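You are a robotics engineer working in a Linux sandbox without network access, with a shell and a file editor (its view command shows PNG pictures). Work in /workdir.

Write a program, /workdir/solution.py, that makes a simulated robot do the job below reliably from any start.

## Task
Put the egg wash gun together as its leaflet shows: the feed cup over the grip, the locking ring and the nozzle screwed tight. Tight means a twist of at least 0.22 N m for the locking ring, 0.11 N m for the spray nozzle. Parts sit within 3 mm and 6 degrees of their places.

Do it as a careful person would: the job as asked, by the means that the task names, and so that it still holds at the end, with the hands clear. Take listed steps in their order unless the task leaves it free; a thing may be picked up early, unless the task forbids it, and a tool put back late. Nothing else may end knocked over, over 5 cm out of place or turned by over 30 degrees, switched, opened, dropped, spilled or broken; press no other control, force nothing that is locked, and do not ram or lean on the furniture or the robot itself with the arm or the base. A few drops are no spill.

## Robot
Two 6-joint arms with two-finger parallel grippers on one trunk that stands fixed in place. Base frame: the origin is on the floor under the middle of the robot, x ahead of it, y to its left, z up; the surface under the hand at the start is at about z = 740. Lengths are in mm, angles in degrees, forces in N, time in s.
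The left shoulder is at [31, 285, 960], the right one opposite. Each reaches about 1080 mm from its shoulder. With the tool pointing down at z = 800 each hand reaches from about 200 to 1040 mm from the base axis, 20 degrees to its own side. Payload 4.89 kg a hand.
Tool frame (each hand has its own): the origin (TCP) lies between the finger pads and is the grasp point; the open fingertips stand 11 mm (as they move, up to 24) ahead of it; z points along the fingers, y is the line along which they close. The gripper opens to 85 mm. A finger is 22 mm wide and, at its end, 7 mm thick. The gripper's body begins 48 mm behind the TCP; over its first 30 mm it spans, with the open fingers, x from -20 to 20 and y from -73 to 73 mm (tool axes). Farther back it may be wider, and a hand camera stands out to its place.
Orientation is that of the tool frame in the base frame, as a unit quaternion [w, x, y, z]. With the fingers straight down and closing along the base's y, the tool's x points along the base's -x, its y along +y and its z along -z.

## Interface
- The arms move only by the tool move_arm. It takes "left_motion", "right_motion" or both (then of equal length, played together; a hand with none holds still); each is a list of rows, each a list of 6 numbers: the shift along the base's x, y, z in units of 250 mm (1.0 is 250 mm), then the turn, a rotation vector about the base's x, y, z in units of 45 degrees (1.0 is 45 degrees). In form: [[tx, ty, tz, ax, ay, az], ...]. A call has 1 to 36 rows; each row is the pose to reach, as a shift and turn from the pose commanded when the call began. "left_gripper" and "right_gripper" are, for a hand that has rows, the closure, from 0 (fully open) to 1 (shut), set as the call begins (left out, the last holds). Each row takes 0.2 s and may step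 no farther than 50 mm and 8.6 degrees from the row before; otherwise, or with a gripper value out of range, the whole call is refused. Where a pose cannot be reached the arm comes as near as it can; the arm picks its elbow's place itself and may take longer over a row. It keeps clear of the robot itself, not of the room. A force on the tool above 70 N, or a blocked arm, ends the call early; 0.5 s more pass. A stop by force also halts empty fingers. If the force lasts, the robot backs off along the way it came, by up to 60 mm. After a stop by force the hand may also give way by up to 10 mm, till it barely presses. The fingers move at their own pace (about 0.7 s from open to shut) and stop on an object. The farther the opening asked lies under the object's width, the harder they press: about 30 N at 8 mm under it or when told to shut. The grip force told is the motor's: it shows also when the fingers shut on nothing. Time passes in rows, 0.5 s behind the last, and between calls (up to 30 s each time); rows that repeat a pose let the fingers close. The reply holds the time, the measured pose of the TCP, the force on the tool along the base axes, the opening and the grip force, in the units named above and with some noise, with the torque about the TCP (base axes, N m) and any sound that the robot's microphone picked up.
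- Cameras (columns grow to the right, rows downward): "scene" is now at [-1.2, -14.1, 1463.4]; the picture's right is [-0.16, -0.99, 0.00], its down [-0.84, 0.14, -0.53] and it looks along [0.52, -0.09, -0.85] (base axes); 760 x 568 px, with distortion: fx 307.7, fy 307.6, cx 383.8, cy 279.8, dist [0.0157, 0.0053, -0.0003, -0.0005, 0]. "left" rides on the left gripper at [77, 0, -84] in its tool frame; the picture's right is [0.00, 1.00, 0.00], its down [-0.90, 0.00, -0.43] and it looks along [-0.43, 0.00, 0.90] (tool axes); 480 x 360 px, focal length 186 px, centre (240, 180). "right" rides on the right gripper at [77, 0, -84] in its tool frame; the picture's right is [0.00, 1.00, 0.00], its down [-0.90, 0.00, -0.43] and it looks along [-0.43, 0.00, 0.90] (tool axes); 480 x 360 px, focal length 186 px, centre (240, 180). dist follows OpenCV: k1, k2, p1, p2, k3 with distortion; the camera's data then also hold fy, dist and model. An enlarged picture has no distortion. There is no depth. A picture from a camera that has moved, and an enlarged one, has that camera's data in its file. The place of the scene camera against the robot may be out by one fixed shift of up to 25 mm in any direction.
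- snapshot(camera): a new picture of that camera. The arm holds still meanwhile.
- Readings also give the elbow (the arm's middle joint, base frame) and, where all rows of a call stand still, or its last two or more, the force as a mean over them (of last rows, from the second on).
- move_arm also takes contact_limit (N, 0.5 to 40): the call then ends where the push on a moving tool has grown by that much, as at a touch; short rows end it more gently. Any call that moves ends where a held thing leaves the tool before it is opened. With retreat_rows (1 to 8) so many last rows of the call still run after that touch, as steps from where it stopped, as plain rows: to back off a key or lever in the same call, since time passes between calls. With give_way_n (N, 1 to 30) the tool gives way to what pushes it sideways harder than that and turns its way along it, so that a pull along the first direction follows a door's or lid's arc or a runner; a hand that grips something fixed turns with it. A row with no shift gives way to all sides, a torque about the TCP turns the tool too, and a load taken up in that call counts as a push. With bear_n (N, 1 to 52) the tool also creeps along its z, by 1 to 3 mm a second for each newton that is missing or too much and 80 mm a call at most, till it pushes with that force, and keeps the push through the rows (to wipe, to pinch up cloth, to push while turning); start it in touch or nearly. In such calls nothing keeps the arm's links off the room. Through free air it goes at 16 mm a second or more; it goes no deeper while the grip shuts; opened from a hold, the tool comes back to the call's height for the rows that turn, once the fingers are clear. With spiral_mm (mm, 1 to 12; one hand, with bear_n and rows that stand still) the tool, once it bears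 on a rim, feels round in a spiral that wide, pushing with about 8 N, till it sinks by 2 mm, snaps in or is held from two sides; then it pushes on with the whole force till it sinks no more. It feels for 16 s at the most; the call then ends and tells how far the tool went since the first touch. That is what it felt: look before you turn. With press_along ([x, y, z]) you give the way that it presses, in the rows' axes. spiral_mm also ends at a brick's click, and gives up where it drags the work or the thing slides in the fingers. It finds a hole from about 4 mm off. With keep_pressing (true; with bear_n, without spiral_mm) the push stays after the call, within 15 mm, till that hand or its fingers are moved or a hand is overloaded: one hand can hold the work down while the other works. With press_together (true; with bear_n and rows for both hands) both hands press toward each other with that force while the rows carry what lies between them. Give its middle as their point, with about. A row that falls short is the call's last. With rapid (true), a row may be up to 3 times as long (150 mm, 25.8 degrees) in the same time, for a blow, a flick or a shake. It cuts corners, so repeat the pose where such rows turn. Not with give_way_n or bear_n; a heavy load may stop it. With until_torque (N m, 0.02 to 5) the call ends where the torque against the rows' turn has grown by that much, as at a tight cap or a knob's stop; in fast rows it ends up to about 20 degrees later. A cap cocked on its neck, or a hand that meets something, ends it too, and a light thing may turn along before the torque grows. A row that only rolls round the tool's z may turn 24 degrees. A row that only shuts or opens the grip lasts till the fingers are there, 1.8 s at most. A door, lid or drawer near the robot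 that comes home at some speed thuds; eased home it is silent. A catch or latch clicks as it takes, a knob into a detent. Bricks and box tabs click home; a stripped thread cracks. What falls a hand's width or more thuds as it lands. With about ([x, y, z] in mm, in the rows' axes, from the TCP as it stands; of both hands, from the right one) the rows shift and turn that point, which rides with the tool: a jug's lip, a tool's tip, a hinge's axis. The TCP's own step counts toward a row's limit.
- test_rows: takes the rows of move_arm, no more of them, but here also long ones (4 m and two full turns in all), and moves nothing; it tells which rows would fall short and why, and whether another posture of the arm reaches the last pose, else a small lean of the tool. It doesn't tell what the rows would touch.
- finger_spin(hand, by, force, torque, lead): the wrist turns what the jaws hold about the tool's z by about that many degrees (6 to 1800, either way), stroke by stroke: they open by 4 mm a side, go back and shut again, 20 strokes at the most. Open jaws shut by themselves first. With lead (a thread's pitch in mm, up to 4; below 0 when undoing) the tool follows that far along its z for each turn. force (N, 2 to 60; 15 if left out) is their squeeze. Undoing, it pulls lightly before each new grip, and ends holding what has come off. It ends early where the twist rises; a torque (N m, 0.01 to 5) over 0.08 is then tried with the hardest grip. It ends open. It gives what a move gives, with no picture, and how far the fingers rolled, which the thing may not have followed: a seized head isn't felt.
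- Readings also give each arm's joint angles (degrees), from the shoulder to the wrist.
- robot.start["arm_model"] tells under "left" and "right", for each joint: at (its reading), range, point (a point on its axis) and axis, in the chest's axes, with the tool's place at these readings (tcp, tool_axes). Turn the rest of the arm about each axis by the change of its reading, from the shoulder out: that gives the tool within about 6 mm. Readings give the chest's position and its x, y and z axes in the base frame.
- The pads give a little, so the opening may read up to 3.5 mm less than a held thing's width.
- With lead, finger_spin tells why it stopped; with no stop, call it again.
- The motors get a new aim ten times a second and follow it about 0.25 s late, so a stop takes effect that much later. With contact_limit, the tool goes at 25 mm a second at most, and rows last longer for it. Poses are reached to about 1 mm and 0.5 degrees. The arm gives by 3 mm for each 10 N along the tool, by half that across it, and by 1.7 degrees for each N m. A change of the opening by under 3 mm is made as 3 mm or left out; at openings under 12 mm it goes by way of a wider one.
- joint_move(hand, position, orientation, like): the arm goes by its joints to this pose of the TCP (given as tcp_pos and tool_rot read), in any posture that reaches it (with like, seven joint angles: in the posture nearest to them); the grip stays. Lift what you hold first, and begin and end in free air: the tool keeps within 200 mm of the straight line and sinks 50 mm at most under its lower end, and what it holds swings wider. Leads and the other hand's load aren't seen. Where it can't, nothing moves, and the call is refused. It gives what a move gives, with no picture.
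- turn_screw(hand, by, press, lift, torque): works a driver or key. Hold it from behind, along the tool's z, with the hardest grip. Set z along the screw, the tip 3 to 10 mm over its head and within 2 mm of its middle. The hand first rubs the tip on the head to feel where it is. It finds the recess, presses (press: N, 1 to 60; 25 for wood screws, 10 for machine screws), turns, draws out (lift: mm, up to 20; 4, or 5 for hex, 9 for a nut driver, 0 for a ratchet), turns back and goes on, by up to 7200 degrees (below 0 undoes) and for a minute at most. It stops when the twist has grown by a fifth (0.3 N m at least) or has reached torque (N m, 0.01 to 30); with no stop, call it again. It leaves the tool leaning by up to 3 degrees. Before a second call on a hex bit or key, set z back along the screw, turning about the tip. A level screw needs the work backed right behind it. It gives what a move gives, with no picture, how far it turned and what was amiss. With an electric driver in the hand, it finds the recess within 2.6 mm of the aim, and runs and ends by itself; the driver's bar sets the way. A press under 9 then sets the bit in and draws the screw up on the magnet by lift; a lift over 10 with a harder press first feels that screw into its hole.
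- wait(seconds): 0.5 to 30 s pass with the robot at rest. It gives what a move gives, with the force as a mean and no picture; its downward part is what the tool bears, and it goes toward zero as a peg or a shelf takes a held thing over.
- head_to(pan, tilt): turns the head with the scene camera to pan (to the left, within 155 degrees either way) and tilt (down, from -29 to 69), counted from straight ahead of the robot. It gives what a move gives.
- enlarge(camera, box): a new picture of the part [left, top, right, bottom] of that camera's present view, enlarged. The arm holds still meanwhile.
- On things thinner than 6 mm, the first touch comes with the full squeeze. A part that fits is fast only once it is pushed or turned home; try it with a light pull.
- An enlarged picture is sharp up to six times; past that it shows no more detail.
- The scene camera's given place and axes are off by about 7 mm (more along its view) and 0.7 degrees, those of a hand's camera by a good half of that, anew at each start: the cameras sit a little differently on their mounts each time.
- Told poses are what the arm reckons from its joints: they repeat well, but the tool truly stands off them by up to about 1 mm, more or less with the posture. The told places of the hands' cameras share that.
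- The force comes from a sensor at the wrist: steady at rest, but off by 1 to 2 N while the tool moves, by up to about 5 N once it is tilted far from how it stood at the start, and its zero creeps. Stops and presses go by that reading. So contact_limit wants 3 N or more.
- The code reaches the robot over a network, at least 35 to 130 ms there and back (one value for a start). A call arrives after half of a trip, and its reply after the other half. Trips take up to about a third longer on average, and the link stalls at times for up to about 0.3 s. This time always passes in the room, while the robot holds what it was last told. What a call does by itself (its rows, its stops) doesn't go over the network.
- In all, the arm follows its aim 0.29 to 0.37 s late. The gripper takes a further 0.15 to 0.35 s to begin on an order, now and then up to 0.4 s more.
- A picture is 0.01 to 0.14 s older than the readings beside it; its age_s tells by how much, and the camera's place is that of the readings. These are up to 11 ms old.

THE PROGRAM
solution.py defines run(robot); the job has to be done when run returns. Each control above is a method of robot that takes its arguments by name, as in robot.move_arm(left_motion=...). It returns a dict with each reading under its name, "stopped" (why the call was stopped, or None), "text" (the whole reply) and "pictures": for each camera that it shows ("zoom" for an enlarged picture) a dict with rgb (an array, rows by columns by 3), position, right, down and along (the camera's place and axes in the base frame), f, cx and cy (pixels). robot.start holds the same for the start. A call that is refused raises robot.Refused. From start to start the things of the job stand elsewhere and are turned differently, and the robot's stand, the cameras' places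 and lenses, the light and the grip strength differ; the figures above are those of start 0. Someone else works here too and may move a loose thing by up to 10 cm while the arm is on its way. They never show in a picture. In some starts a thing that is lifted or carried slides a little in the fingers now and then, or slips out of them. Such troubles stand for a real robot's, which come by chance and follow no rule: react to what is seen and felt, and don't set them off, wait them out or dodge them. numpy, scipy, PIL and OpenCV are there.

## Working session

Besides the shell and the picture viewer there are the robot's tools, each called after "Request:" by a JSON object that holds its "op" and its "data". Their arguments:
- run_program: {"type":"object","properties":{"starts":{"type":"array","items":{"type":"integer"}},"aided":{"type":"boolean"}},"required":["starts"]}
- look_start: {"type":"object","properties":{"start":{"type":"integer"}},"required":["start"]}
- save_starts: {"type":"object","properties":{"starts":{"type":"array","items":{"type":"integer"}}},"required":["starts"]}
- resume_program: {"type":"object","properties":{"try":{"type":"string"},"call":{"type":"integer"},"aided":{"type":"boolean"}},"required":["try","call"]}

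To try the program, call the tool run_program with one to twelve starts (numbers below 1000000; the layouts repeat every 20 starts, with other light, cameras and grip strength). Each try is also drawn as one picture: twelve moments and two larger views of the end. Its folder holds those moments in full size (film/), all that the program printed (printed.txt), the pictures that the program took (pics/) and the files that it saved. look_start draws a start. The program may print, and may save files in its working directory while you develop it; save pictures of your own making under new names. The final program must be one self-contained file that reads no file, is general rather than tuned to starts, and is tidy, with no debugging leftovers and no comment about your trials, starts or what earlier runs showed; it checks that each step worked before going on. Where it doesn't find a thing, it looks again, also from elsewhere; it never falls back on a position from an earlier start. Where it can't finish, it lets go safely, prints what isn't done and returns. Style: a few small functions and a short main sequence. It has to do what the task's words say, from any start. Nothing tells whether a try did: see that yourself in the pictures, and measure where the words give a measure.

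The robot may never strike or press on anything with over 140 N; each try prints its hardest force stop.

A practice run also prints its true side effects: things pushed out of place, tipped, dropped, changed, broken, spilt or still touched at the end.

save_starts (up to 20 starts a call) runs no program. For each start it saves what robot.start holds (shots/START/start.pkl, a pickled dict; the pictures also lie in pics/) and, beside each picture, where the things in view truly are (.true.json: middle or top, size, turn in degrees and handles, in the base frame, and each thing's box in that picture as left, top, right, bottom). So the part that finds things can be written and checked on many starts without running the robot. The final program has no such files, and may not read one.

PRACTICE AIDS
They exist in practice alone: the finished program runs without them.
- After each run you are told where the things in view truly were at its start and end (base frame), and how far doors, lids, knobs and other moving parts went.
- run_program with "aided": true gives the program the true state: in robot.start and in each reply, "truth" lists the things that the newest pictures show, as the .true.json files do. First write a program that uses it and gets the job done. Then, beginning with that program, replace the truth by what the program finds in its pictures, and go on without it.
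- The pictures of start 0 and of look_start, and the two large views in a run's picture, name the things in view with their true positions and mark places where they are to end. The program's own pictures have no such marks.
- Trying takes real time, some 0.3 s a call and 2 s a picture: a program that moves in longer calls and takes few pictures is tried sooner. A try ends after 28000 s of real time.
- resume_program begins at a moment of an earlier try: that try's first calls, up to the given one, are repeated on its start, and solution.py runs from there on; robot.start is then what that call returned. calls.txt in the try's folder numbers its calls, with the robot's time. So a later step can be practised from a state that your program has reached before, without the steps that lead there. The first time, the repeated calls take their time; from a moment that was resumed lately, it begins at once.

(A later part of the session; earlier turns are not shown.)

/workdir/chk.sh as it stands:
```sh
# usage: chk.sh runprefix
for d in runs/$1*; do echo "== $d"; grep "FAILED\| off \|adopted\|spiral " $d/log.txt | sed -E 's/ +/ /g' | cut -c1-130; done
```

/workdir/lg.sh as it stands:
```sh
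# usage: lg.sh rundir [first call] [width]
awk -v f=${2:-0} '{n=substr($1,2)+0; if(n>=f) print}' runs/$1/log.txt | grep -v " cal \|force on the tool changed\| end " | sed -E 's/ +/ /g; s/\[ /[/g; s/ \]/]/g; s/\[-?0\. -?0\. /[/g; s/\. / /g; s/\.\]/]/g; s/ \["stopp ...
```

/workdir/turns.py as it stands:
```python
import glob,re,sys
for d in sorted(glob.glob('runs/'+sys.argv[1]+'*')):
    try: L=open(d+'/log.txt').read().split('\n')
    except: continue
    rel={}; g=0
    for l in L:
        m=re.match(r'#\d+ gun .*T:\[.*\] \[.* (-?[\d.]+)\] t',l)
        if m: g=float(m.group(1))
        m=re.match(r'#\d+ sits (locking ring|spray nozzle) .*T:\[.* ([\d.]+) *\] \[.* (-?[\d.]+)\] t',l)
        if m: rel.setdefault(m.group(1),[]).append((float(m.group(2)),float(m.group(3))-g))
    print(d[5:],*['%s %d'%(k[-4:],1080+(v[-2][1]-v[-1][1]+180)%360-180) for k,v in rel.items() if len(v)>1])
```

Request:
{"op": "run_program", "data": {"starts": [113,114,115,116,117,118], "aided": true}}

```text
start 113: the program ran to its end; ended at 1942 s after 635 calls; force stops 0; side effects: none; picture: runs/045_start113/film.png
truly, at the start (base frame, mm): spray gun body middle [561.0, 34.0, 786.0], turned 112.0 degrees; gun piston middle [436.0, 43.0, 766.0], turned 47.0 degrees; piston spring middle [553.0, 307.0, 750.0], turned -131.0 degrees; pump barrel middle [371.0, 219.0, 776.0], turned 54.0 degrees; feed cup middle [419.0, -208.0, 765.0], turned 115.0 degrees; swirl valve middle [586.0, 180.0, 748.0], turned 42.0 degrees; locking ring middle [466.0, 232.0, 751.0], turned -39.0 degrees; spray nozzle middle [387.0, -36.0, 754.0], turned 2.0 degrees; leaflet middle [788.0, 103.0, 873.0], turned -93.0 degrees
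truly, at the end (base frame, mm): spray gun body middle [556.0, 28.0, 786.0], turned 118.0 degrees; gun piston middle [584.0, -25.0, 832.0], turned 63.0 degrees; piston spring middle [583.0, -25.0, 821.0], turned 158.0 degrees; pump barrel middle [584.0, -25.0, 853.0], turned 57.0 degrees; feed cup middle [563.0, 15.0, 863.0], turned 117.0 degrees; swirl valve middle [584.0, -25.0, 893.0], turned 133.0 degrees; locking ring middle [583.0, -25.0, 830.0], turned -66.0 degrees; spray nozzle middle [584.0, -25.0, 896.0], turned 150.0 degrees; frozen plain dough roll middle [595.0, -725.0, 764.0], turned -90.0 degrees; cube tin middle [615.0, -602.0, 767.0], turned -90.0 degrees

start 114: the program ran to its end; ended at 1751 s after 520 calls; force stops 0; side effects: none; picture: runs/045_start114/film.png
truly, at the start (base frame, mm): spray gun body middle [396.0, 12.0, 786.0], turned 166.0 degrees; gun piston middle [391.0, 259.0, 766.0], turned -11.0 degrees; piston spring middle [663.0, 219.0, 750.0], turned -139.0 degrees; pump barrel middle [361.0, 165.0, 776.0], turned 123.0 degrees; feed cup middle [460.0, -154.0, 765.0], turned 46.0 degrees; swirl valve middle [339.0, -204.0, 748.0], turned -76.0 degrees; locking ring middle [551.0, 166.0, 751.0], turned -56.0 degrees; spray nozzle middle [547.0, 0.0, 754.0], turned -168.0 degrees; leaflet middle [744.0, -81.0, 873.0], turned -79.0 degrees
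truly, at the end (base frame, mm): spray gun body middle [391.0, 12.0, 786.0], turned 165.0 degrees; gun piston middle [449.0, -4.0, 832.0], turned -143.0 degrees; piston spring middle [449.0, -4.0, 821.0], turned -178.0 degrees; pump barrel middle [449.0, -4.0, 853.0], turned 105.0 degrees; feed cup middle [406.0, 8.0, 863.0], turned 165.0 degrees; locking ring middle [449.0, -4.0, 830.0], turned -88.0 degrees; spray nozzle middle [449.0, -4.0, 896.0], turned -30.0 degrees; cube tin middle [615.0, -652.0, 767.0], turned -90.0 degrees; cube tin middle [615.0, -560.0, 767.0], turned -90.0 degrees
  return _methods._mean(a, axis=axis, dtype=dtype,
  ret = um.true_divide(
solution.py:327: RuntimeWarning: invalid value encountered in cast
  small = np.uint8(np.clip(tones[2::4, 2::4] * 200 + 128.5, 0, 255))

start 115: the program ran to its end; ended at 1306 s after 447 calls; force stops 0; side effects: none; picture: runs/045_start115/film.png
truly, at the start (base frame, mm): spray gun body middle [684.0, -5.0, 786.0], turned -82.0 degrees; gun piston middle [433.0, 35.0, 766.0], turned -49.0 degrees; piston spring middle [715.0, 132.0, 750.0], turned -167.0 degrees; pump barrel middle [601.0, 220.0, 776.0], turned 125.0 degrees; feed cup middle [558.0, -258.0, 765.0], turned -166.0 degrees; swirl valve middle [498.0, 12.0, 748.0], turned -28.0 degrees; locking ring middle [436.0, -24.0, 751.0], turned 97.0 degrees; spray nozzle middle [599.0, 70.0, 754.0], turned -161.0 degrees; cube tin middle [715.0, -560.0, 767.0], turned -90.0 degrees; cube tin middle [815.0, -560.0, 767.0], turned -90.0 degrees; leaflet middle [865.0, 29.0, 873.0], turned -88.0 degrees; cube tin middle [715.0, -652.0, 767.0], turned -90.0 degrees
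truly, at the end (base frame, mm): spray gun body middle [683.0, -6.0, 786.0], turned -84.0 degrees; gun piston middle [677.0, 53.0, 832.0], turned 147.0 degrees; piston spring middle [676.0, 53.0, 821.0], turned -91.0 degrees; pump barrel middle [677.0, 54.0, 853.0], turned 157.0 degrees; feed cup middle [729.0, 6.0, 765.0], turned -87.0 degrees; swirl valve middle [498.0, 12.0, 748.0], turned -28.0 degrees; locking ring middle [677.0, 53.0, 830.0], turned 79.0 degrees; spray nozzle middle [599.0, 70.0, 754.0], turned -161.0 degrees
Not done (no hand can take the feed cup): feed cup, swirl valve, spray nozzle

start 116: the program ran to its end; ended at 1817 s after 525 calls; force stops 0; side effects: none; picture: runs/045_start116/film.png
truly, at the start (base frame, mm): spray gun body middle [371.0, 93.0, 786.0], turned -179.0 degrees; gun piston middle [475.0, 3.0, 766.0], turned -98.0 degrees; piston spring middle [380.0, -132.0, 750.0], turned -167.0 degrees; pump barrel middle [561.0, 161.0, 776.0], turned 142.0 degrees; feed cup middle [362.0, -334.0, 765.0], turned 62.0 degrees; swirl valve middle [255.0, -56.0, 748.0], turned 105.0 degrees; locking ring middle [284.0, 193.0, 751.0], turned -136.0 degrees; spray nozzle middle [548.0, 25.0, 754.0], turned -65.0 degrees; leaflet middle [735.0, -31.0, 873.0], turned -82.0 degrees; cube tin middle [565.0, -560.0, 767.0], turned -90.0 degrees; cube tin middle [665.0, -560.0, 767.0], turned -90.0 degrees
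truly, at the end (base frame, mm): spray gun body middle [372.0, 108.0, 786.0], turned 166.0 degrees; gun piston middle [430.0, 94.0, 832.0], turned -98.0 degrees; piston spring middle [430.0, 94.0, 821.0], turned -154.0 degrees; pump barrel middle [430.0, 95.0, 853.0], turned 106.0 degrees; feed cup middle [387.0, 105.0, 863.0], turned 166.0 degrees; locking ring middle [430.0, 94.0, 830.0], turned -133.0 degrees; spray nozzle middle [430.0, 95.0, 896.0], turned -57.0 degrees; cube tin middle [565.0, -652.0, 767.0], turned -90.0 degrees; cube tin middle [565.0, -560.0, 767.0], turned -90.0 degrees; frozen plain dough roll middle [545.0, -775.0, 764.0], turned -90.0 degrees

start 117: the program ran to its end; ended at 2538 s after 683 calls; force stops 0; side effects: none; picture: runs/045_start117/film.png
truly, at the start (base frame, mm): spray gun body middle [629.0, 94.0, 786.0], turned -89.0 degrees; gun piston middle [420.0, 239.0, 766.0], turned 70.0 degrees; piston spring middle [558.0, 81.0, 750.0], turned -164.0 degrees; pump barrel middle [563.0, 333.0, 776.0], turned 40.0 degrees; feed cup middle [594.0, -98.0, 765.0], turned 54.0 degrees; swirl valve middle [433.0, 44.0, 748.0], turned -1.0 degrees; locking ring middle [716.0, 186.0, 751.0], turned 13.0 degrees; spray nozzle middle [781.0, 341.0, 754.0], turned 27.0 degrees; leaflet middle [888.0, 27.0, 873.0], turned -97.0 degrees
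truly, at the end (base frame, mm): spray gun body middle [629.0, 94.0, 786.0], turned -89.0 degrees; gun piston middle [634.0, 164.0, 837.0], turned 65.0 degrees; piston spring middle [558.0, 81.0, 750.0], turned -164.0 degrees; pump barrel middle [563.0, 333.0, 776.0], turned 40.0 degrees; feed cup middle [594.0, -98.0, 765.0], turned 54.0 degrees; swirl valve middle [433.0, 44.0, 748.0], turned -1.0 degrees; locking ring middle [716.0, 186.0, 751.0], turned 13.0 degrees; spray nozzle middle [781.0, 341.0, 754.0], turned 27.0 degrees
Not done (the piston was not found): piston, spring, pump barrel, locking ring, feed cup, swirl valve, spray nozzle

start 118: the program ran to its end; ended at 2379 s after 739 calls; force stops 0; side effects: none; picture: runs/045_start118/film.png
truly, at the start (base frame, mm): spray gun body middle [702.0, -62.0, 786.0], turned -54.0 degrees; gun piston middle [556.0, 241.0, 766.0], turned -46.0 degrees; piston spring middle [573.0, 115.0, 750.0], turned 149.0 degrees; pump barrel middle [425.0, 9.0, 776.0], turned -74.0 degrees; feed cup middle [527.0, -85.0, 765.0], turned -73.0 degrees; swirl valve middle [586.0, 203.0, 748.0], turned -44.0 degrees; locking ring middle [648.0, 128.0, 751.0], turned 89.0 degrees; spray nozzle middle [404.0, 151.0, 754.0], turned 9.0 degrees; leaflet middle [913.0, 122.0, 873.0], turned -38.0 degrees
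truly, at the end (base frame, mm): spray gun body middle [700.0, -63.0, 786.0], turned -57.0 degrees; gun piston middle [667.0, -13.0, 832.0], turned -37.0 degrees; piston spring middle [668.0, -13.0, 821.0], turned -28.0 degrees; pump barrel middle [667.0, -12.0, 853.0], turned -177.0 degrees; feed cup middle [691.0, -50.0, 863.0], turned -57.0 degrees; locking ring middle [667.0, -13.0, 830.0], turned 10.0 degrees; spray nozzle middle [667.0, -13.0, 896.0], turned 160.0 degrees
```

```bash
cd /workdir; for s in 113 114 115 116 117 118; do echo == $s; grep "INJECT\|FAILED\|confirm.* t[1-9][0-9]" runs/045_start$s/log.txt | sed -E 's/ +/ /g; s/(confirm [a-z ]* [0-9.]*) .* (t[0-9]*)$/\1 \2/; s/stopped in row.*left the tool.*/NATURAL/' | grep -v "the held thing left" | cut -c1-70 | uniq -f1 | head -24 | tr '\n' ';'; echo; done; grep "end swirl" runs/045*/log.txt | sed -E 's/ +/ /g' | cut -c10-; python3 turns.py 045
```

```text
== 113
#107 confirm spray nozzle 0.58 t90;#130 FAILED the piston slipped in the fingers;#180 FAILED the fingers did not close on the spring;#220 INJECT spring row 1 of 7;#458 INJECT swirl valve row 12 of 19;#514 confirm swirl valve 0.62 t90;#549 FAILED NATURAL;#600 confirm spray nozzle 0.58 t90;
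== 114
#103 confirm spray nozzle 0.30 t90;#111 confirm spray nozzle 0.57 t90;#122 INJECT piston row 18 of 22;#171 confirm piston 0.37 t97;#178 confirm piston 0.23 t97;#185 confirm piston 0.34 t97;#194 confirm piston 0.49 t97;#203 confirm piston 0.23 t97;#210 confirm piston 0.37 t97;#220 confirm piston 0.54 t97;#245 confirm piston 0.56 t97;#279 INJECT spring row 1 of 7;#464 FAILED the spray nozzle was no longer there;#483 confirm spray nozzle 0.57 t90;
== 115
#158 confirm spray nozzle 0.61 t90;#167 INJECT piston row 9 of 22;#223 confirm piston 0.62 t97;#344 INJECT feed cup row 3 of 6;#392 confirm feed cup 0.48 t90;#392 FAILED no hand can take the feed cup;#405 confirm feed cup 0.48 t90;#405 FAILED no hand can take the feed cup;#418 confirm feed cup 0.47 t90;#418 FAILED no hand can take the feed cup;#431 confirm feed cup 0.50 t90;#431 FAILED no hand can take the feed cup;#444 confirm feed cup 0.49 t90;#444 FAILED no hand can take the feed cup;
== 116
#121 confirm spray nozzle 0.59 t90;#155 FAILED the fingers did not close on the spring;#220 INJECT pump barrel row 11 of 14;#273 confirm pump barrel 0.49 t101;#303 confirm pump barrel 0.60 t101;#399 INJECT feed cup row 4 of 22;
== 117
#110 confirm spray nozzle 0.61 t90;#122 INJECT piston row 3 of 8;#171 confirm piston 0.26 t36;#179 confirm piston 0.18 t36;#189 confirm piston 0.19 t36;#198 confirm piston 0.17 t36;#206 confirm piston 0.20 t36;#215 confirm piston 0.21 t36;#225 confirm piston 0.40 t36;#231 confirm piston 0.29 t36;#241 FAILED the piston was not found;#286 confirm piston 0.33 t36;#295 confirm piston 0.23 t36;#303 confirm piston 0.37 t36;#310 confirm piston 0.26 t36;#316 confirm piston 0.50 t36;#324 confirm piston 0.17 t36;#332 confirm piston 0.19 t36;#338 confirm piston 0.16 t36;#348 FAILED the piston was not found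;#393 confirm piston 0.17 t36;#402 confirm piston 0.25 t36;#411 confirm piston 0.19 t36;#424 confirm piston 0.36 t36;
== 118
#117 confirm spray nozzle 0.57 t90;#148 INJECT spring row 12 of 18;#206 confirm spring 0.51 t90;#238 confirm spring 0.55 t90;#251 FAILED the fingers did not close on the spring;#269 confirm spring 0.19 t90;#281 confirm spring 0.51 t90;#314 FAILED NATURAL;#369 confirm pump barrel 0.62 t101;#382 FAILED NATURAL;#434 confirm pump barrel 0.58 t101;#444 FAILED NATURAL;#499 confirm pump barrel 0.57 t101;#568 INJECT locking ring row 3 of 16;
start113/log.txt:#635 end swirl valve T:[584. -25. 884.] [ 0. 0. 133.] t0
start114/log.txt:#520 end swirl valve T:[449. -3. 884.] [ 0. 0. -63.] t0
start115/log.txt:#447 end swirl valve T:[498. 12. 740.] [ 0. 0. -28.] t0
start116/log.txt:#525 end swirl valve T:[430. 94. 884.] [ 0. 0. 135.] t0
start117/log.txt:#683 end swirl valve T:[433. 44. 740.] [ 0. 0. -1.] t0
start118/log.txt:#739 end swirl valve T:[667. -13. 884.] [ 0. 0. -56.] t0
045_start113 ring 1094 zzle 1078
045_start114 ring 1096 zzle 1080
045_start115 ring 1090
045_start116 ring 1093 zzle 1076
045_start117
045_start118 ring 1095 zzle 1074
```

```bash
cd /workdir; f() { sh lg.sh $1 $2 140 | grep -v guess | head -$3; echo; }; f 045_start113 120 9; f 045_start113 174 8;  f 045_start116 149 8; f 045_start118 206 18; f 045_start114 160 22 | grep -v "^$"
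```

```text
#121 load piston 0.60 8.0 [0.43 -0.86 0.84] x0.9 t-0.3 exp [436.4 41.9 751.8] [0] T:[437 42 752] [47] t0
#124 gun 0.54 [583.6 -22.5] [112.5] T:[583.4 -21.6] [112] t0
#126 load piston 0.57 8.0 [0.91 -1.1 -0.02] x1.4 t0.1 exp [583.5 -22.3 867.2] [-0.34 0.28 -22.4] T:[584 -23 867] [25] t0
#129 down stopped in row 7 (right hand): the force 9.2 T:[584 -22 815] [25] t0
#130 load piston 0.20 8.0 [0.42] x0.2 t0.0 exp [583.6 -21.4 815.4] [0.35 -0.18 -22.4] T:[584 -22 815] [25] t0
#130 FAILED the piston slipped in the fingers
#133 confirm gun 0.60 [583.7 -22.7] [112.5] T:[583.4 -21.6] [112] t0
#149 confirm piston 0.77 [380.4 91.4] [0] T:[380 91] [47] t0
#149 pick piston 245.4 left tilt 0 roll -1 width 8 put tilt 0 roll 7

#174 hover spring 0.79 [553.2 306.5] [0] T:[553 307] [-131] t0
#177 gripped 10.6 0.00 [0.39 0.32 -0.08]
#180 FAILED the fingers did not close on the spring
#184 confirm gun 0.57 [583.5 -21.9] [112.2] T:[583.4 -21.6] [112] t0
#195 confirm spring 0.16 [545.0 321.4 747.2] [0.01 90 -0.01] T:[492 323] [-130] t0
#198 candidate spring 0.33 90.0
#208 confirm spring 0.76 [492.6 322.4] [0] T:[492 323] [-130] t0
#208 pick spring 243.6 left tilt 0 roll -5 width 14.4 put tilt 0 roll 6

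#149 hover spring 0.78 [380.7 -131.3] [0] T:[380 -132] [-167] t0
#152 gripped 10.0 0.00 [-0.03 0.15 0.42]
#155 FAILED the fingers did not close on the spring
#160 confirm gun 0.61 [429.8 93.9] [-178.2] T:[430.9 94.0] [-179] t0
#174 confirm spring 0.19 [409.4 -139.3 747.2] [-123.1 8.5 123.1] T:[386 -62] [-168] t0
#176 candidate spring 0.70 0.00
#186 confirm spring 0.75 [386.3 -61.1] [0] T:[386 -62] [-168] t0
#186 pick spring 245.1 left tilt 0 roll -2 width 14.4 put tilt 0 roll -3

#206 confirm spring 0.51 [619.9 111.5 747.2] [-96.5 46.5 96.5] T:[625.9 130.3 747] [104.7 37.0 -104.7] t90
#206 pick spring 216.6 right tilt 0 roll -11 width 23.0 put tilt 0 roll -11
#213 hover spring 0.49 [616.2 108.9 747.2] [-93.6 49.5 93.6] T:[625.9 130.3 747] [104.7 37.0 -104.7] t90
#216 gripped 20.0 20.6 [-0.19 -0.12 -0.5]
#238 confirm spring 0.55 [532.3 75.7 747.2] [51.1 79.0 -51.1] T:[551.4 73.3 747] [114.0 24.2 -114.0] t90
#238 pick spring 178.2 right tilt 20 roll 88 width 14.4 put tilt 70 roll -31
#245 hover spring 0.54 [530.9 74.0 747.2] [52.4 78.4 -52.4] T:[551.4 73.3 747] [114.0 24.2 -114.0] t90
#248 gripped 10.7 0.20 [-0.02 -0.41 0.52]
#251 FAILED the fingers did not close on the spring
#255 confirm gun 0.54 [666.6 -13.9] [-54.7] T:[666.7 -13.4] [-54] t0
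#269 confirm spring 0.19 [546.6 78.6 747.2] [100.5 42.0 -100.5] T:[534.4 137.3 747] [114.0 24.2 -114.0] t90
#271 candidate spring 0.55 90.0
#281 confirm spring 0.51 [523.2 121.8 747.2] [-86.8 55.9 86.8] T:[534.4 137.3 747] [114.0 24.2 -114.0] t90
#281 pick spring 175.9 left tilt 20 roll 125 width 14.4 put tilt 70 roll 0
#285 hover spring 0.51 [522.9 121.7 747.2] [-85.0 57.4 85.0] T:[534.4 137.3 747] [114.0 24.2 -114.0] t90
#288 gripped 14.8 9.9 [-0.43 -0.03 0.42]
#290 load spring 0.53 14.8 [0.04 0.05 0.3] x0.1 t-1.2 exp [522.6 121.5 759.1] [-85.0 57.4 85.0] T:[518 130 750] [-162] t89
#294 gun 0.57 [668.2 -12.9] [-54.4] T:[666.7 -13.4] [-54] t0

#163 candidate piston 0.36 97.0
#171 confirm piston 0.37 [659.7 116.0 750.4] [127.0 16.1 -112.4] T:[529 -8 734] [-47] t97
#171 candidate piston 0.21 0.00
#178 confirm piston 0.23 [664.1 214.5] [0] T:[529 -8 734] [-47] t97
#178 candidate piston 0.20 97.0
#185 confirm piston 0.34 [536.4 184.5 750.4] [42.4 90 -37.5] T:[529 -8 734] [-47] t97
#185 candidate piston 0.17 97.0
#194 confirm piston 0.49 [477.7 -164.8 750.4] [-39.2 91.0 34.7] T:[529 -8 734] [-47] t97
#194 candidate piston 0.15 97.0
#203 confirm piston 0.23 [666.2 219.8] [0] T:[529 -8 734] [-47] t97
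#203 candidate piston 0.15 0.00
#210 confirm piston 0.37 [532.1 179.7 750.4] [29.0 93.7 -25.7] T:[529 -8 734] [-47] t97
#210 candidate piston 0.15 0.00
#220 confirm piston 0.54 [540.6 -30.2 750.4] [-95.4 57.7 84.4] T:[529 -8 734] [-47] t97
#220 pick piston 206.9 left tilt 0 roll 28 width 55.3 put tilt 0 roll 3
#227 hover piston 0.57 [540.9 -31.3 750.4] [-95.6 57.5 84.6] T:[529 -8 734] [-47] t97
#230 gripped 19.6 22.2 [1.4 0.24 2.7]
#231 off left [529.8 -7.9 773] [-3.2 -179.7 0.36] [530.2 -8.1 776.3] [3.0 179.9 -0.18] roll 28.1 7
#245 confirm piston 0.56 [480.0 233.2 750.4] [-106.0 46.6 93.8] T:[463 253 731] [23] t97
#245 pick piston 181.0 left tilt 7 roll -47 width 8 put tilt 90 roll 0
#249 hover piston 0.63 [479.8 233.4 750.4] [-106.0 46.6 93.8] T:[463 253 731] [23] t97
#252 gripped 8.0 22.5 [-0.22 -0.16 -0.15]
```

```bash
cd /workdir; cat build.sh; wc -l dev/*.py; cat dev/p1_geometry.py
```

```text
# usage: build.sh [drops per run] [parts, as a python list] [seed]
cd /workdir/dev
cat p1_geometry.py p2_vision.py p3_hand.py p4_bench.py p5_job.py dbg.py > ../solution.py
echo "DROPS=(${1:-0},${2:-range(7)}); SEED=${3:-0}" >> ../solution.py
cd ..; python3 -c "import solution"
    57 dev/base0.py
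    29 dev/cal1.py
    29 dev/cal2.py
    10 dev/d0.py
    35 dev/d1.py
    58 dev/d2.py
    17 dev/d3.py
    78 dev/dbg.py
    28 dev/e1.py
    38 dev/e2.py
    29 dev/e3.py
    22 dev/e4.py
    13 dev/e5.py
    46 dev/geo.py
     9 dev/m1.py
   269 dev/p1_geometry.py
   183 dev/p2_vision.py
   178 dev/p3_hand.py
   218 dev/p4_bench.py
   349 dev/p5_job.py
    12 dev/r0.py
    24 dev/r1.py
    29 dev/r10.py
    15 dev/r11.py
    16 dev/r12.py
    23 dev/r13.py
    30 dev/r14.py
    15 dev/r15.py
    14 dev/r2.py
    11 dev/r3.py
     9 dev/r4.py
    16 dev/r5.py
     5 dev/r6.py
    22 dev/r7.py
    15 dev/r8.py
    25 dev/r9.py
     8 dev/t1.py
    41 dev/t2.py
    10 dev/t3.py
    17 dev/t4.py
     8 dev/t5.py
    15 dev/t6.py
   107 dev/vis.py
    92 dev/x1.py
    20 dev/x2.py
    20 dev/x3.py
    25 dev/x4.py
    21 dev/x5.py
    20 dev/x6.py
    18 dev/y1.py
  2398 total
"""Puts the egg wash gun together: piston, spring, barrel, ring, cup, valve, nozzle.

Lengths are in mm, angles in degrees, and poses are 4 x 4 matrices in the base frame.
Things are found and measured by fitting the edges of simple solid models to the pictures.
"""
from collections import namedtuple
from contextlib import suppress
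from functools import lru_cache
from itertools import permutations

import cv2
import numpy as np
from numpy.linalg import inv, norm
from scipy.optimize import least_squares
from scipy.spatial.transform import Rotation

TABLE = 740.0


# ---------------------------------------------------------------- poses and shapes

def frame(shift=(0, 0, 0), turn=(0, 0, 0)):
    pose = np.eye(4)
    pose[:3, :3] = Rotation.from_rotvec(turn, degrees=True).as_matrix()
    pose[:3, 3] = shift
    return pose


def at(x=0, y=0, z=0, yaw=0):
    return frame((x, y, z), (0, 0, yaw))


def apply(pose, points):
    return np.asarray(points, float) @ pose[:3, :3].T + pose[:3, 3]


def unit(v):
    return v / np.maximum(norm(v, axis=-1, keepdims=True), 1e-9)


def wrap(angle):
    return (angle + 180) % 360 - 180


def bearing(v):
    return np.degrees(np.arctan2(v[1], v[0]))


def turn_of(pose):
    return Rotation.from_matrix(pose[:3, :3]).as_rotvec(degrees=True)


def pitched(angle):
    return frame(turn=(0, angle, 0))


def spun(pose, point, yaw):
    """The pose turned about the upright through the point."""
    return at(*point, yaw) @ frame(-point) @ pose


def lifted(pose, height):
    return at(z=max(0, height - pose[2, 3])) @ pose


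def tool_at(point, yaw):
    """Fingers down; at yaw 0 the camera is on the robot's side."""
    return at(*point, yaw) @ pitched(180)


def yaw_of(pose):
    return bearing(pose[:2, 0])


def tilt_of(pose):
    return np.degrees(np.arccos(np.clip(pose[2, 2], -1, 1)))


def lies(pose):
    return abs(pose[2, 2]) < 0.7


def ramp(value, low, high):
    return np.clip((value - low) / (high - low), 0, 1)


def grid(span, step, axes=((1, 0, 0), (0, 1, 0))):
    steps = np.arange(-(span // step), span // step + 1) * step
    return np.stack(np.meshgrid(*[steps] * len(axes)), -1).reshape(-1, len(axes)) @ np.array(axes, float)


# A shape is a tuple of solids.
Solid = namedtuple("Solid", "z0 z1 r0 r1 sides x y half_width hole")


def rod(z0, z1, r0, r1=None, sides=0, hole=False):
    """A round or hexagonal piece on the z axis, with radii r0 below and r1 above."""
    return Solid(z0, z1, r0, r0 if r1 is None else r1, sides, 0, 0, 0, hole)


def block(x0, x1, width, z0, z1, y=0):
    return Solid(z0, z1, (x1 - x0) / 2, (x1 - x0) / 2, 4, (x0 + x1) / 2, y, width / 2, False)


def raised(shape, dz):
    return tuple(s._replace(z0=s.z0 + dz, z1=s.z1 + dz) for s in shape)


def distance(shape, points):
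    """About how far the points lie outside the shape; negative inside it."""
    outer = inner = np.inf
    for s in shape:
        x, y, z = np.abs(points[..., 0] - s.x), np.abs(points[..., 1] - s.y), points[..., 2]
        r = s.r0 if s.r0 == s.r1 else s.r0 + (s.r1 - s.r0) * ramp(z, s.z0, s.z1)
        if s.sides == 4:
            side = np.maximum(x - r, y - s.half_width)
        else:
            side = (np.maximum(x, x / 2 + y * 0.866) if s.sides == 6 else np.hypot(x, y)) - r
        ends = np.maximum(s.z0 - z, z - s.z1)
        if s.hole:
            inner = np.minimum(inner, np.maximum(side, ends - 0.4))
        else:
            outer = np.minimum(outer, np.maximum(side, ends))
    return np.maximum(outer, -inner)


def edges_of(shape, step, eye=None):
    """Points on the shape's edges, and on its silhouette from the eye, with their directions."""
    starts, ends = [], []
    for s in shape:
        if s.sides == 4:
            corners = np.array([(1, 1), (-1, 1), (-1, -1), (1, -1)]) * (1, s.half_width / s.r0)
        else:
            n = s.sides or max(12, int(6.3 * max(s.r0, s.r1) / step))
            a = (np.arange(n) + 0.5) * 2 * np.pi / n
            corners = np.c_[np.cos(a), np.sin(a)] / np.cos(np.pi / n)

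        def rims(c):
            return [np.c_[c * r + (s.x, s.y), np.full(len(c), z)] for z, r in ((s.z0, s.r0), (s.z1, s.r1))]

        starts += rims(corners)
        ends += rims(np.roll(corners, 1, 0))
        if not s.sides and eye is not None:
            cosine = (s.r0 + (s.r1 - s.r0) * (eye[2] - s.z0) / (s.z1 - s.z0)) / norm(eye[:2])
            if abs(cosine) >= 1 or s.hole:
                continue
            a = np.arctan2(eye[1], eye[0]) + np.arccos(cosine) * np.array([1, -1])
            corners = np.c_[np.cos(a), np.sin(a)]
        starts.append(rims(corners)[0])
        ends.append(rims(corners)[1])
    starts, spans = np.vstack(starts), np.vstack(ends) - np.vstack(starts)
    counts = np.maximum(1, norm(spans, axis=1) / step).astype(int)
    line = np.repeat(np.arange(len(counts)), counts)
    share = np.concatenate([(np.arange(n) + 0.5) / n for n in counts])
    points = starts[line] + spans[line] * share[:, None]
    keep = np.sort(np.unique(points.round(1), axis=0, return_index=True)[1])
    return points[keep], unit(spans[line][keep])


@lru_cache(None)
def rims_of(shape):
    return edges_of(shape, 4)[0]


@lru_cache(None)
def bulk_of(shape):
    """Points that fill the shape."""
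    rims = rims_of(shape)
    axes = [np.arange(low, high, 6) for low, high in zip(rims.min(0), rims.max(0))]
    points = np.stack(np.meshgrid(*axes), -1).reshape(-1, 3)
    return np.vstack([rims, points[distance(shape, points) <= 0]])


def top_of(shape):
    return max(s.z1 for s in shape)


def size_of(shape):
    return np.ptp(rims_of(shape), axis=0).max()


def middle_of(shape):
    return (rims_of(shape).min(0) + rims_of(shape).max(0)) / 2


def outline(shape, pose, eye, step, others=()):
    """The edges that show from the eye, in the shape's frame. Other (shape, pose) may hide some."""
    eye = apply(inv(pose), eye)
    points, ways = edges_of(shape, step, eye)
    rays = points[:, None] + unit(eye - points)[:, None] * np.geomspace(0.3, 130, 44)[:, None]
    shows = (distance(shape, points) < 0.3) & (distance(shape, rays).min(1) > -0.08)
    for other, other_pose in others:
        shows[shows] = distance(other, apply(inv(other_pose) @ pose, rays[shows, 6:])).min(1) > -0.08
    return points[shows], ways[shows]


# ---------------------------------------------------------------- the things of the job

MOUTH = (rod(91.9, 92, 19.4), rod(91.9, 92, 12.96, sides=6, hole=True))
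HEAD = (rod(72, 77, 31), rod(77, 79, 31, 29), rod(79, 91, 20), rod(91, 92, 20, 19.4),
        rod(89.5, 92, 11.3, 12.96, sides=6, hole=True), rod(73, 89.5, 11.3, sides=6, hole=True))
BODY = HEAD + (block(-35, 35, 65, 1, 72), block(35, 125, 31, 10, 46), block(40, 74, 13, 46, 57),
               block(125, 157, 57, 0, 72))
EYE = (rod(16.4, 33.1, 15.05), rod(16.4, 33.1, 9.3, sides=6, hole=True), block(13, 33.3, 15.2, 18, 31.5))
STEEL = (-0.13, -0.2, 0)

Thing = namedtuple("Thing", [
    "name", "shape",
    "tone",  # its colour against the wood, see View.tones
    "tilts",  # of its axis, in the ways that it can rest; the usual one first
    "period",  # of its yaw; 15 if it is round
    "hold",  # when it stands: x and z of the fingertips, and its width between them
    "waist",  # when it lies: the lowest and highest z for the fingers, and its width between them
    "loose", "seat",  # its height on the gun when it is let go, and in the end
    "leeway",  # if it stops this much higher, it is caught on an edge
    "pitch", "twist",  # of its thread, in mm and N m
], defaults=((0,), 15) + (None,) * 7)

GUN = Thing("gun", BODY, (-0.7, 0.25, -0.15), period=360)
LEAFLET = Thing("leaflet", (block(0, 7, 420, 0, 306),), (-0.17, -0.22, 0.15), (30,), period=360)
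PISTON = Thing(
    "piston", (rod(0, 4.4, 10), rod(4.4, 50.4, 4), rod(50.4, 52.5, 4, 2.85)),
    STEEL, (0, 97), hold=(0, 32, 8), waist=(29, 50, 8), loose=66.2, seat=66.2, leeway=4)
SPRING = Thing(
    "spring", (rod(0, 20, 7.2), rod(0, 20, 5.8, hole=True)),
    STEEL, (0, 90), hold=(0, 7, 14.4), waist=(2, 20, 14.4), loose=92, seat=70.6, leeway=12)
BARREL = Thing(
    "pump barrel", (rod(0, 15.5, 11, sides=6), rod(15.5, 19.8, 17), rod(19.8, 38.7, 12),
                    rod(38.7, 57.8, 9.05, sides=6), rod(57.8, 59.3, 9.05, 7.75, sides=6),
                    rod(59.3, 71.2, 7.75), rod(71.2, 72.2, 7.75, 6.8), rod(68.3, 72.2, 5.3, hole=True)),
    (0.3, 0.7, -0.2), (0, 77, 100), 60, hold=(0, 41.5, 18), waist=(41, 58, 18), loose=76.5, seat=76.5, leeway=4)
RING = Thing(
    "locking ring", (rod(0, 20.4, 24.9), rod(20.4, 21.6, 24.9, 23.85),
                     rod(18, 21.6, 12.6, hole=True), rod(0, 18, 20.3, hole=True)),
    (-0.14, -0.24, -0.28), (0, 90, 180), hold=(0, 6, 49.8), waist=(2, 20, 49.8), loose=85.7, seat=79.5, leeway=3,
    pitch=2, twist=0.22)
CUP = Thing(
    "feed cup", EYE + (block(33.3, 42, 49, 0.5, 49.5), block(42, 102, 46, 2, 48)),
    (-0.55, -0.7, -0.1), (0,), 360, hold=(66, 14, 49), loose=99, seat=99.5, leeway=4)
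VALVE = Thing(
    "swirl valve", (rod(0, 4.3, 3.9), rod(4.3, 14.6, 6.4), rod(14.6, 16.8, 6.4, 4.6)),
    (0.8, -0.05, -0.16), (0, 90, 180), hold=(0, 6.5, 12.8), waist=(4.5, 14.6, 12.8), loose=144.3, seat=144.3, leeway=2)
NOZZLE = Thing(
    "spray nozzle", (rod(0, 23.4, 13.8), rod(23.4, 35.8, 13.8, 2.9),
                     rod(0, 1.5, 9.8, 8, hole=True), rod(1.5, 24, 8, hole=True)),
    STEEL, (90, 0), hold=(0, 12, 27.8), waist=(2, 23, 27.8), loose=143, seat=138.5, leeway=2, pitch=1.5, twist=0.11)
PARTS = (PISTON, SPRING, BARREL, RING, CUP, VALVE, NOZZLE)


def settled(thing, pose, point):
    """The pose shifted so that the thing is on the table, with its middle above the point."""
    lowest = apply(pose, rims_of(thing.shape))[:, 2].min()
    return at(*(point[:2] - apply(pose, middle_of(thing.shape))[:2]), TABLE - lowest) @ pose


def resting(thing, tilt, point=(0, 0), yaw=0):
    return settled(thing, at(yaw=yaw) @ pitched(tilt), point)


def rests(thing, tilt):
    """All the poses that look different, at this tilt."""
    yaws = range(0, 360, 15) if tilt % 180 else range(0, thing.period if thing.period > 15 else 1, 6)
    return [resting(thing, tilt, yaw=yaw) for yaw in yaws]


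def gun_with(parts):
    """The shape of the gun with these parts at these heights."""
    whole = sum((raised(part.shape, height) for part, height in parts.items()), BODY)
    return tuple(s for s in whole if not s.hole) if parts else BODY
```

```bash
cd /workdir; cat dev/p2_vision.py
```

```text
# ---------------------------------------------------------------- fitting models to pictures

class View:
    """A picture without distortion, and the pose of its camera."""

    def __init__(self, picture, mount=np.eye(4), shift=(0, 0, 0)):
        self.rgb, self.f = picture["rgb"], picture["f"]
        self.centre = np.array([picture["cx"], picture["cy"]]) - 0.5
        self.middle = np.array(self.rgb.shape[1::-1]) / 2
        self.told = np.eye(4)
        self.told[:3] = np.c_[picture["right"], picture["down"], picture["along"], picture["position"]]
        self.pose = frame(shift) @ self.told @ mount
        self.eye = self.pose[:3, 3]
        self.image = cv2.GaussianBlur(np.sqrt(self.rgb.astype(np.float32) / 255 + 0.02), (0, 0), 0.8)

    def pixels(self, points):
        q = apply(inv(self.pose), points)
        return q[..., :2] / q[..., 2:] * self.f + self.centre

    def ground(self, uv, z):
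        """The point at height z that this pixel shows."""
        ray = self.pose[:3, :3] @ np.r_[(uv - self.centre) / self.f, 1]
        return self.eye + ray * (z - self.eye[2]) / ray[2]

    def trace(self, pose, points, ways):
        """Where edge points lie in the picture, and their normals there."""
        uv = self.pixels(apply(pose, points))
        return uv, unit(self.pixels(apply(pose, points + 0.1 * ways)) - uv)[:, ::-1] * (1, -1)

    def scale(self, point):
        """Pixels per mm at that point."""
        return self.f / apply(inv(self.pose), point)[2]

    def shows(self, uv):
        return ((uv > 2) & (uv < 2 * self.middle - 3)).all(-1)

    def sample(self, uv, image=None):
        return cv2.remap(self.image if image is None else image, uv.astype(np.float32), None,
                         cv2.INTER_LINEAR, borderMode=cv2.BORDER_REPLICATE)

    def corners(self, shape, pose):
        """For each solid, the polygon that it covers in the picture, in eighths of a pixel."""
        points = (self.pixels(apply(pose, rims_of((s,)))) for s in shape if not s.hole)
        return [cv2.convexHull(np.int32(uv * 8))[:, 0] for uv in points]

    def tones(self, window, known=()):
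        """Each pixel's log R/G, log G/B and brightness against its surroundings; 0 on known (shape, pose)."""
        free = np.ones(self.rgb.shape[:2], np.uint8)
        for shape, pose in known:
            for polygon in self.corners(shape, pose):
                cv2.fillConvexPoly(free, polygon, 0, shift=3)
        free = cv2.erode(free, np.ones((9, 9)))[..., None]
        logs = np.log(cv2.GaussianBlur(self.rgb.astype(np.float32), (0, 0), 1) + 10)
        tones = logs @ np.float32([[1, 0, 0.11], [-1, 1, 0.11], [0, -1, 0.11]])
        tones = (tones - np.median(tones[free[..., 0] > 0], 0)) * free
        small = np.uint8(np.clip(tones[2::4, 2::4] * 200 + 128.5, 0, 255))
        around = cv2.medianBlur(small, int(window * self.scale(self.ground(self.middle, TABLE)) / 4) | 1)
        return (tones - (cv2.resize(np.float32(around), free.shape[1::-1]) - 128) / 200) * free

    def contrast(self, uv, normals, floor):
        """How clearly the picture changes across these edge points and not along them, from 0 to 1."""
        across, along = (norm(self.sample(uv + way) - self.sample(uv - way), axis=2)
                         for way in (normals, normals[:, ::-1] * (1, -1)))
        return np.maximum(across - 2 * along, 0) / (across + floor)

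    def nearest_edges(self, uv, normals, reach):
        """How far along each normal the picture has an edge, and how sure that is."""
        t = np.arange(-reach - 1, reach + 1.01, 0.5)
        profile = self.sample(uv[:, None] + normals[:, None] * t[:, None])
        slope, t = norm(profile[:, 2:] - profile[:, :-2], axis=2), t[2:-2]
        before, peak, after = slope[:, :-2], slope[:, 1:-1], slope[:, 2:]
        merit = np.where((peak >= before) & (peak > after), np.sqrt(peak) * np.exp(-(t / reach) ** 2), 0)
        i = np.arange(len(uv)), merit.argmax(1)
        offset = t[i[1]] + 0.25 * (before[i] - after[i]) / np.minimum(before[i] - 2 * peak[i] + after[i], -1e-6)
        weight = np.where((merit[i] > 0) & self.shows(uv), np.minimum(peak[i] / 0.04, 1) ** 2, 0)
        return np.where(weight > 0, offset, 0), weight


def search(view, shape, poses, shifts, step, others=()):
    """The one of these poses, at one of these shifts, whose outline lies best on edges."""
    best = (-1, poses[0])
    for pose in poses:
        points, ways = outline(shape, pose, view.eye, max(step, 1.5), others)
        if len(points) < 8:
            continue
        pick = np.linspace(0, len(points) - 1, min(len(points), 150)).astype(int)
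        normals = view.trace(pose, points[pick], ways[pick])[1] * max(1, 0.6 * step * view.scale(pose[:3, 3]))
        scores = view.contrast(view.pixels(apply(pose, points[pick]) + shifts[:, None]), normals, 0.05).mean(1)
        if scores.max() > best[0]:
            best = (scores.max(), frame(shifts[scores.argmax()]) @ pose)
    return best[1]


def refine(view, shape, pose, slack, others=(), axes=np.eye(4)):
    """Draws the outline onto the nearest edges. slack tells how far it may shift along and turn about the axes."""
    free = np.flatnonzero(slack)
    stiffness = np.diag((2 / np.array(slack, float)[free]) ** 2)
    pivot = frame(pose[:3, 3] - axes[:3, 3]) @ axes

    def moved(values):
        change = np.zeros(6)
        change[free] = values
        return pivot @ frame(change[:3], change[3:]) @ inv(pivot) @ pose

    x = np.zeros(len(free))
    for reach in (5, 4, 3, 2, 2):
        points, ways = outline(shape, moved(x), view.eye, max(0.6, 3 / view.scale(pose[:3, 3])), others)
        if len(points) < 8:
            break
        uv, normals = view.trace(moved(x), points, ways)
        offset, sure = view.nearest_edges(uv, normals, reach)
        slopes = np.array([((view.pixels(apply(moved(x + 0.01 * e), points)) - uv) * normals).sum(1) / 0.01
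                           for e in np.eye(len(x))]).T
        dx = np.zeros(len(x))
        for _ in range(5):
            weighted = slopes.T * sure / (1 + ((slopes @ dx - offset) * 3 / reach) ** 2) ** 2
            dx = np.linalg.solve(weighted @ slopes + stiffness, weighted @ offset - stiffness @ x)
        x += dx
    return moved(x)


def match(view, shape, pose, others=()):
    """How much of the outline lies on edges, from 0 to 1."""
    scale = view.scale(pose[:3, 3])
    uv, normals = view.trace(pose, *outline(shape, pose, view.eye, max(0.6, 3 / scale), others))
    shows = view.shows(uv)
    if shows.sum() < max(8, len(uv) / 4):
        return 0
    near = uv + normals * np.linspace(-1, 1, 5)[:, None, None] * max(0.7, 0.4 * scale)
    return view.contrast(near, normals * max(1, 0.3 * scale), 0.01).max(0)[shows].mean()


def best_of(fits):
    return max(fits, key=lambda fit: fit[0], default=(0, None))


def fit(view, shape, pose, span, turn, others=()):
    """Fits a shape that rests within span mm and turn degrees of the pose: (match, pose)."""
    step, turn_step = max(0.8, span / 14), max(3, turn / 6)
    turned = [spun(pose, apply(pose, middle_of(shape)), yaw) for yaw in grid(turn, turn_step, [[1]])[:, 0]]
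    poses = [refine(view, shape, start, (3, 3, 0, 0, 0, min(turn, turn_step)), others)
             for start in (pose, search(view, shape, turned, grid(span, step), step, others))]
    exact, blocks = (tuple(s for s in shape if (s.sides == 4) == kind) for kind in (False, True))
    if exact and blocks:  # the blocks' edges are rounded, so the other pieces have the last word
        poses = [refine(view, exact, pose, (1, 1, 0, 0, 0, 1.5), [*others, (blocks, pose)]) for pose in poses]
    return best_of((match(view, shape, pose, others), pose) for pose in poses)


def overlay(view, evidence, shape, pose):
    """Slides the shape's silhouette to where it best covers the evidence: (score, pose)."""
    polygons = view.corners(shape, pose)
    band = int(8 * view.scale(pose[:3, 3])) + 1
    low, high = np.vstack(polygons).min(0) // 8 - band, np.vstack(polygons).max(0) // 8 + band + 1
    mask = np.zeros((high - low)[::-1], np.float32)
    for polygon in polygons:
        cv2.fillConvexPoly(mask, np.int32(polygon - low * 8), 1, shift=3)
    reach = int(0.4 * max(mask.shape))
    patch = cv2.getRectSubPix(evidence, (high - low + 2 * reach).tolist(), ((low + high - 1) / 2).tolist())
    surplus = cv2.matchTemplate(patch, 2 * mask - cv2.dilate(mask, np.ones((2 * band + 1,) * 2)), cv2.TM_CCORR)
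    scores = np.sqrt(np.maximum(surplus / mask.sum(), 0)) * cv2.matchTemplate(patch, mask, cv2.TM_CCOEFF_NORMED)
    _, score, _, corner = cv2.minMaxLoc(scores)
    middle = apply(pose, middle_of(shape))
    return score, frame(view.ground(view.pixels(middle) + corner - reach, middle[2]) - middle) @ pose


def spot(view, tones, thing, poses, count=4):
    """Where the thing may rest in one of these poses, by colour and silhouette: [(score, pose)]."""
    strength, along = norm(tones, axis=2) + 1e-6, tones @ np.float32(unit(np.array(thing.tone)))
    alike = np.float32(ramp(along, 0, norm(thing.tone)) * ramp(along / strength, 0.6, 0.9))
    evidence = np.float32(alike + (1 - alike) * ramp(strength, 0.04, 0.16) / 2)
    middle = middle_of(thing.shape)
    size = np.median(np.ptp(rims_of(thing.shape), axis=0)) * view.scale(view.ground(view.middle, TABLE)) / 3.5
    blobs = cv2.GaussianBlur(alike, (0, 0), size) - cv2.GaussianBlur(alike, (0, 0), 2.5 * size)
    peaks = np.argwhere((blobs > 0.07) & (blobs == cv2.dilate(blobs, np.ones((int(5 * size) | 1,) * 2))))
    found = []
    for peak in sorted(peaks, key=lambda p: -blobs[tuple(p)]):
        point = view.ground(peak[::-1], apply(poses[0], middle)[2])
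        if 200 < point[0] < (1000 if thing is LEAFLET else 880) and abs(point[1]) < 460 and len(found) < count:
            pose = best_of(overlay(view, evidence, thing.shape, at(*point[:2]) @ pose) for pose in poses)[1]
            found.append(overlay(view, evidence, thing.shape, pose))
    return found
```

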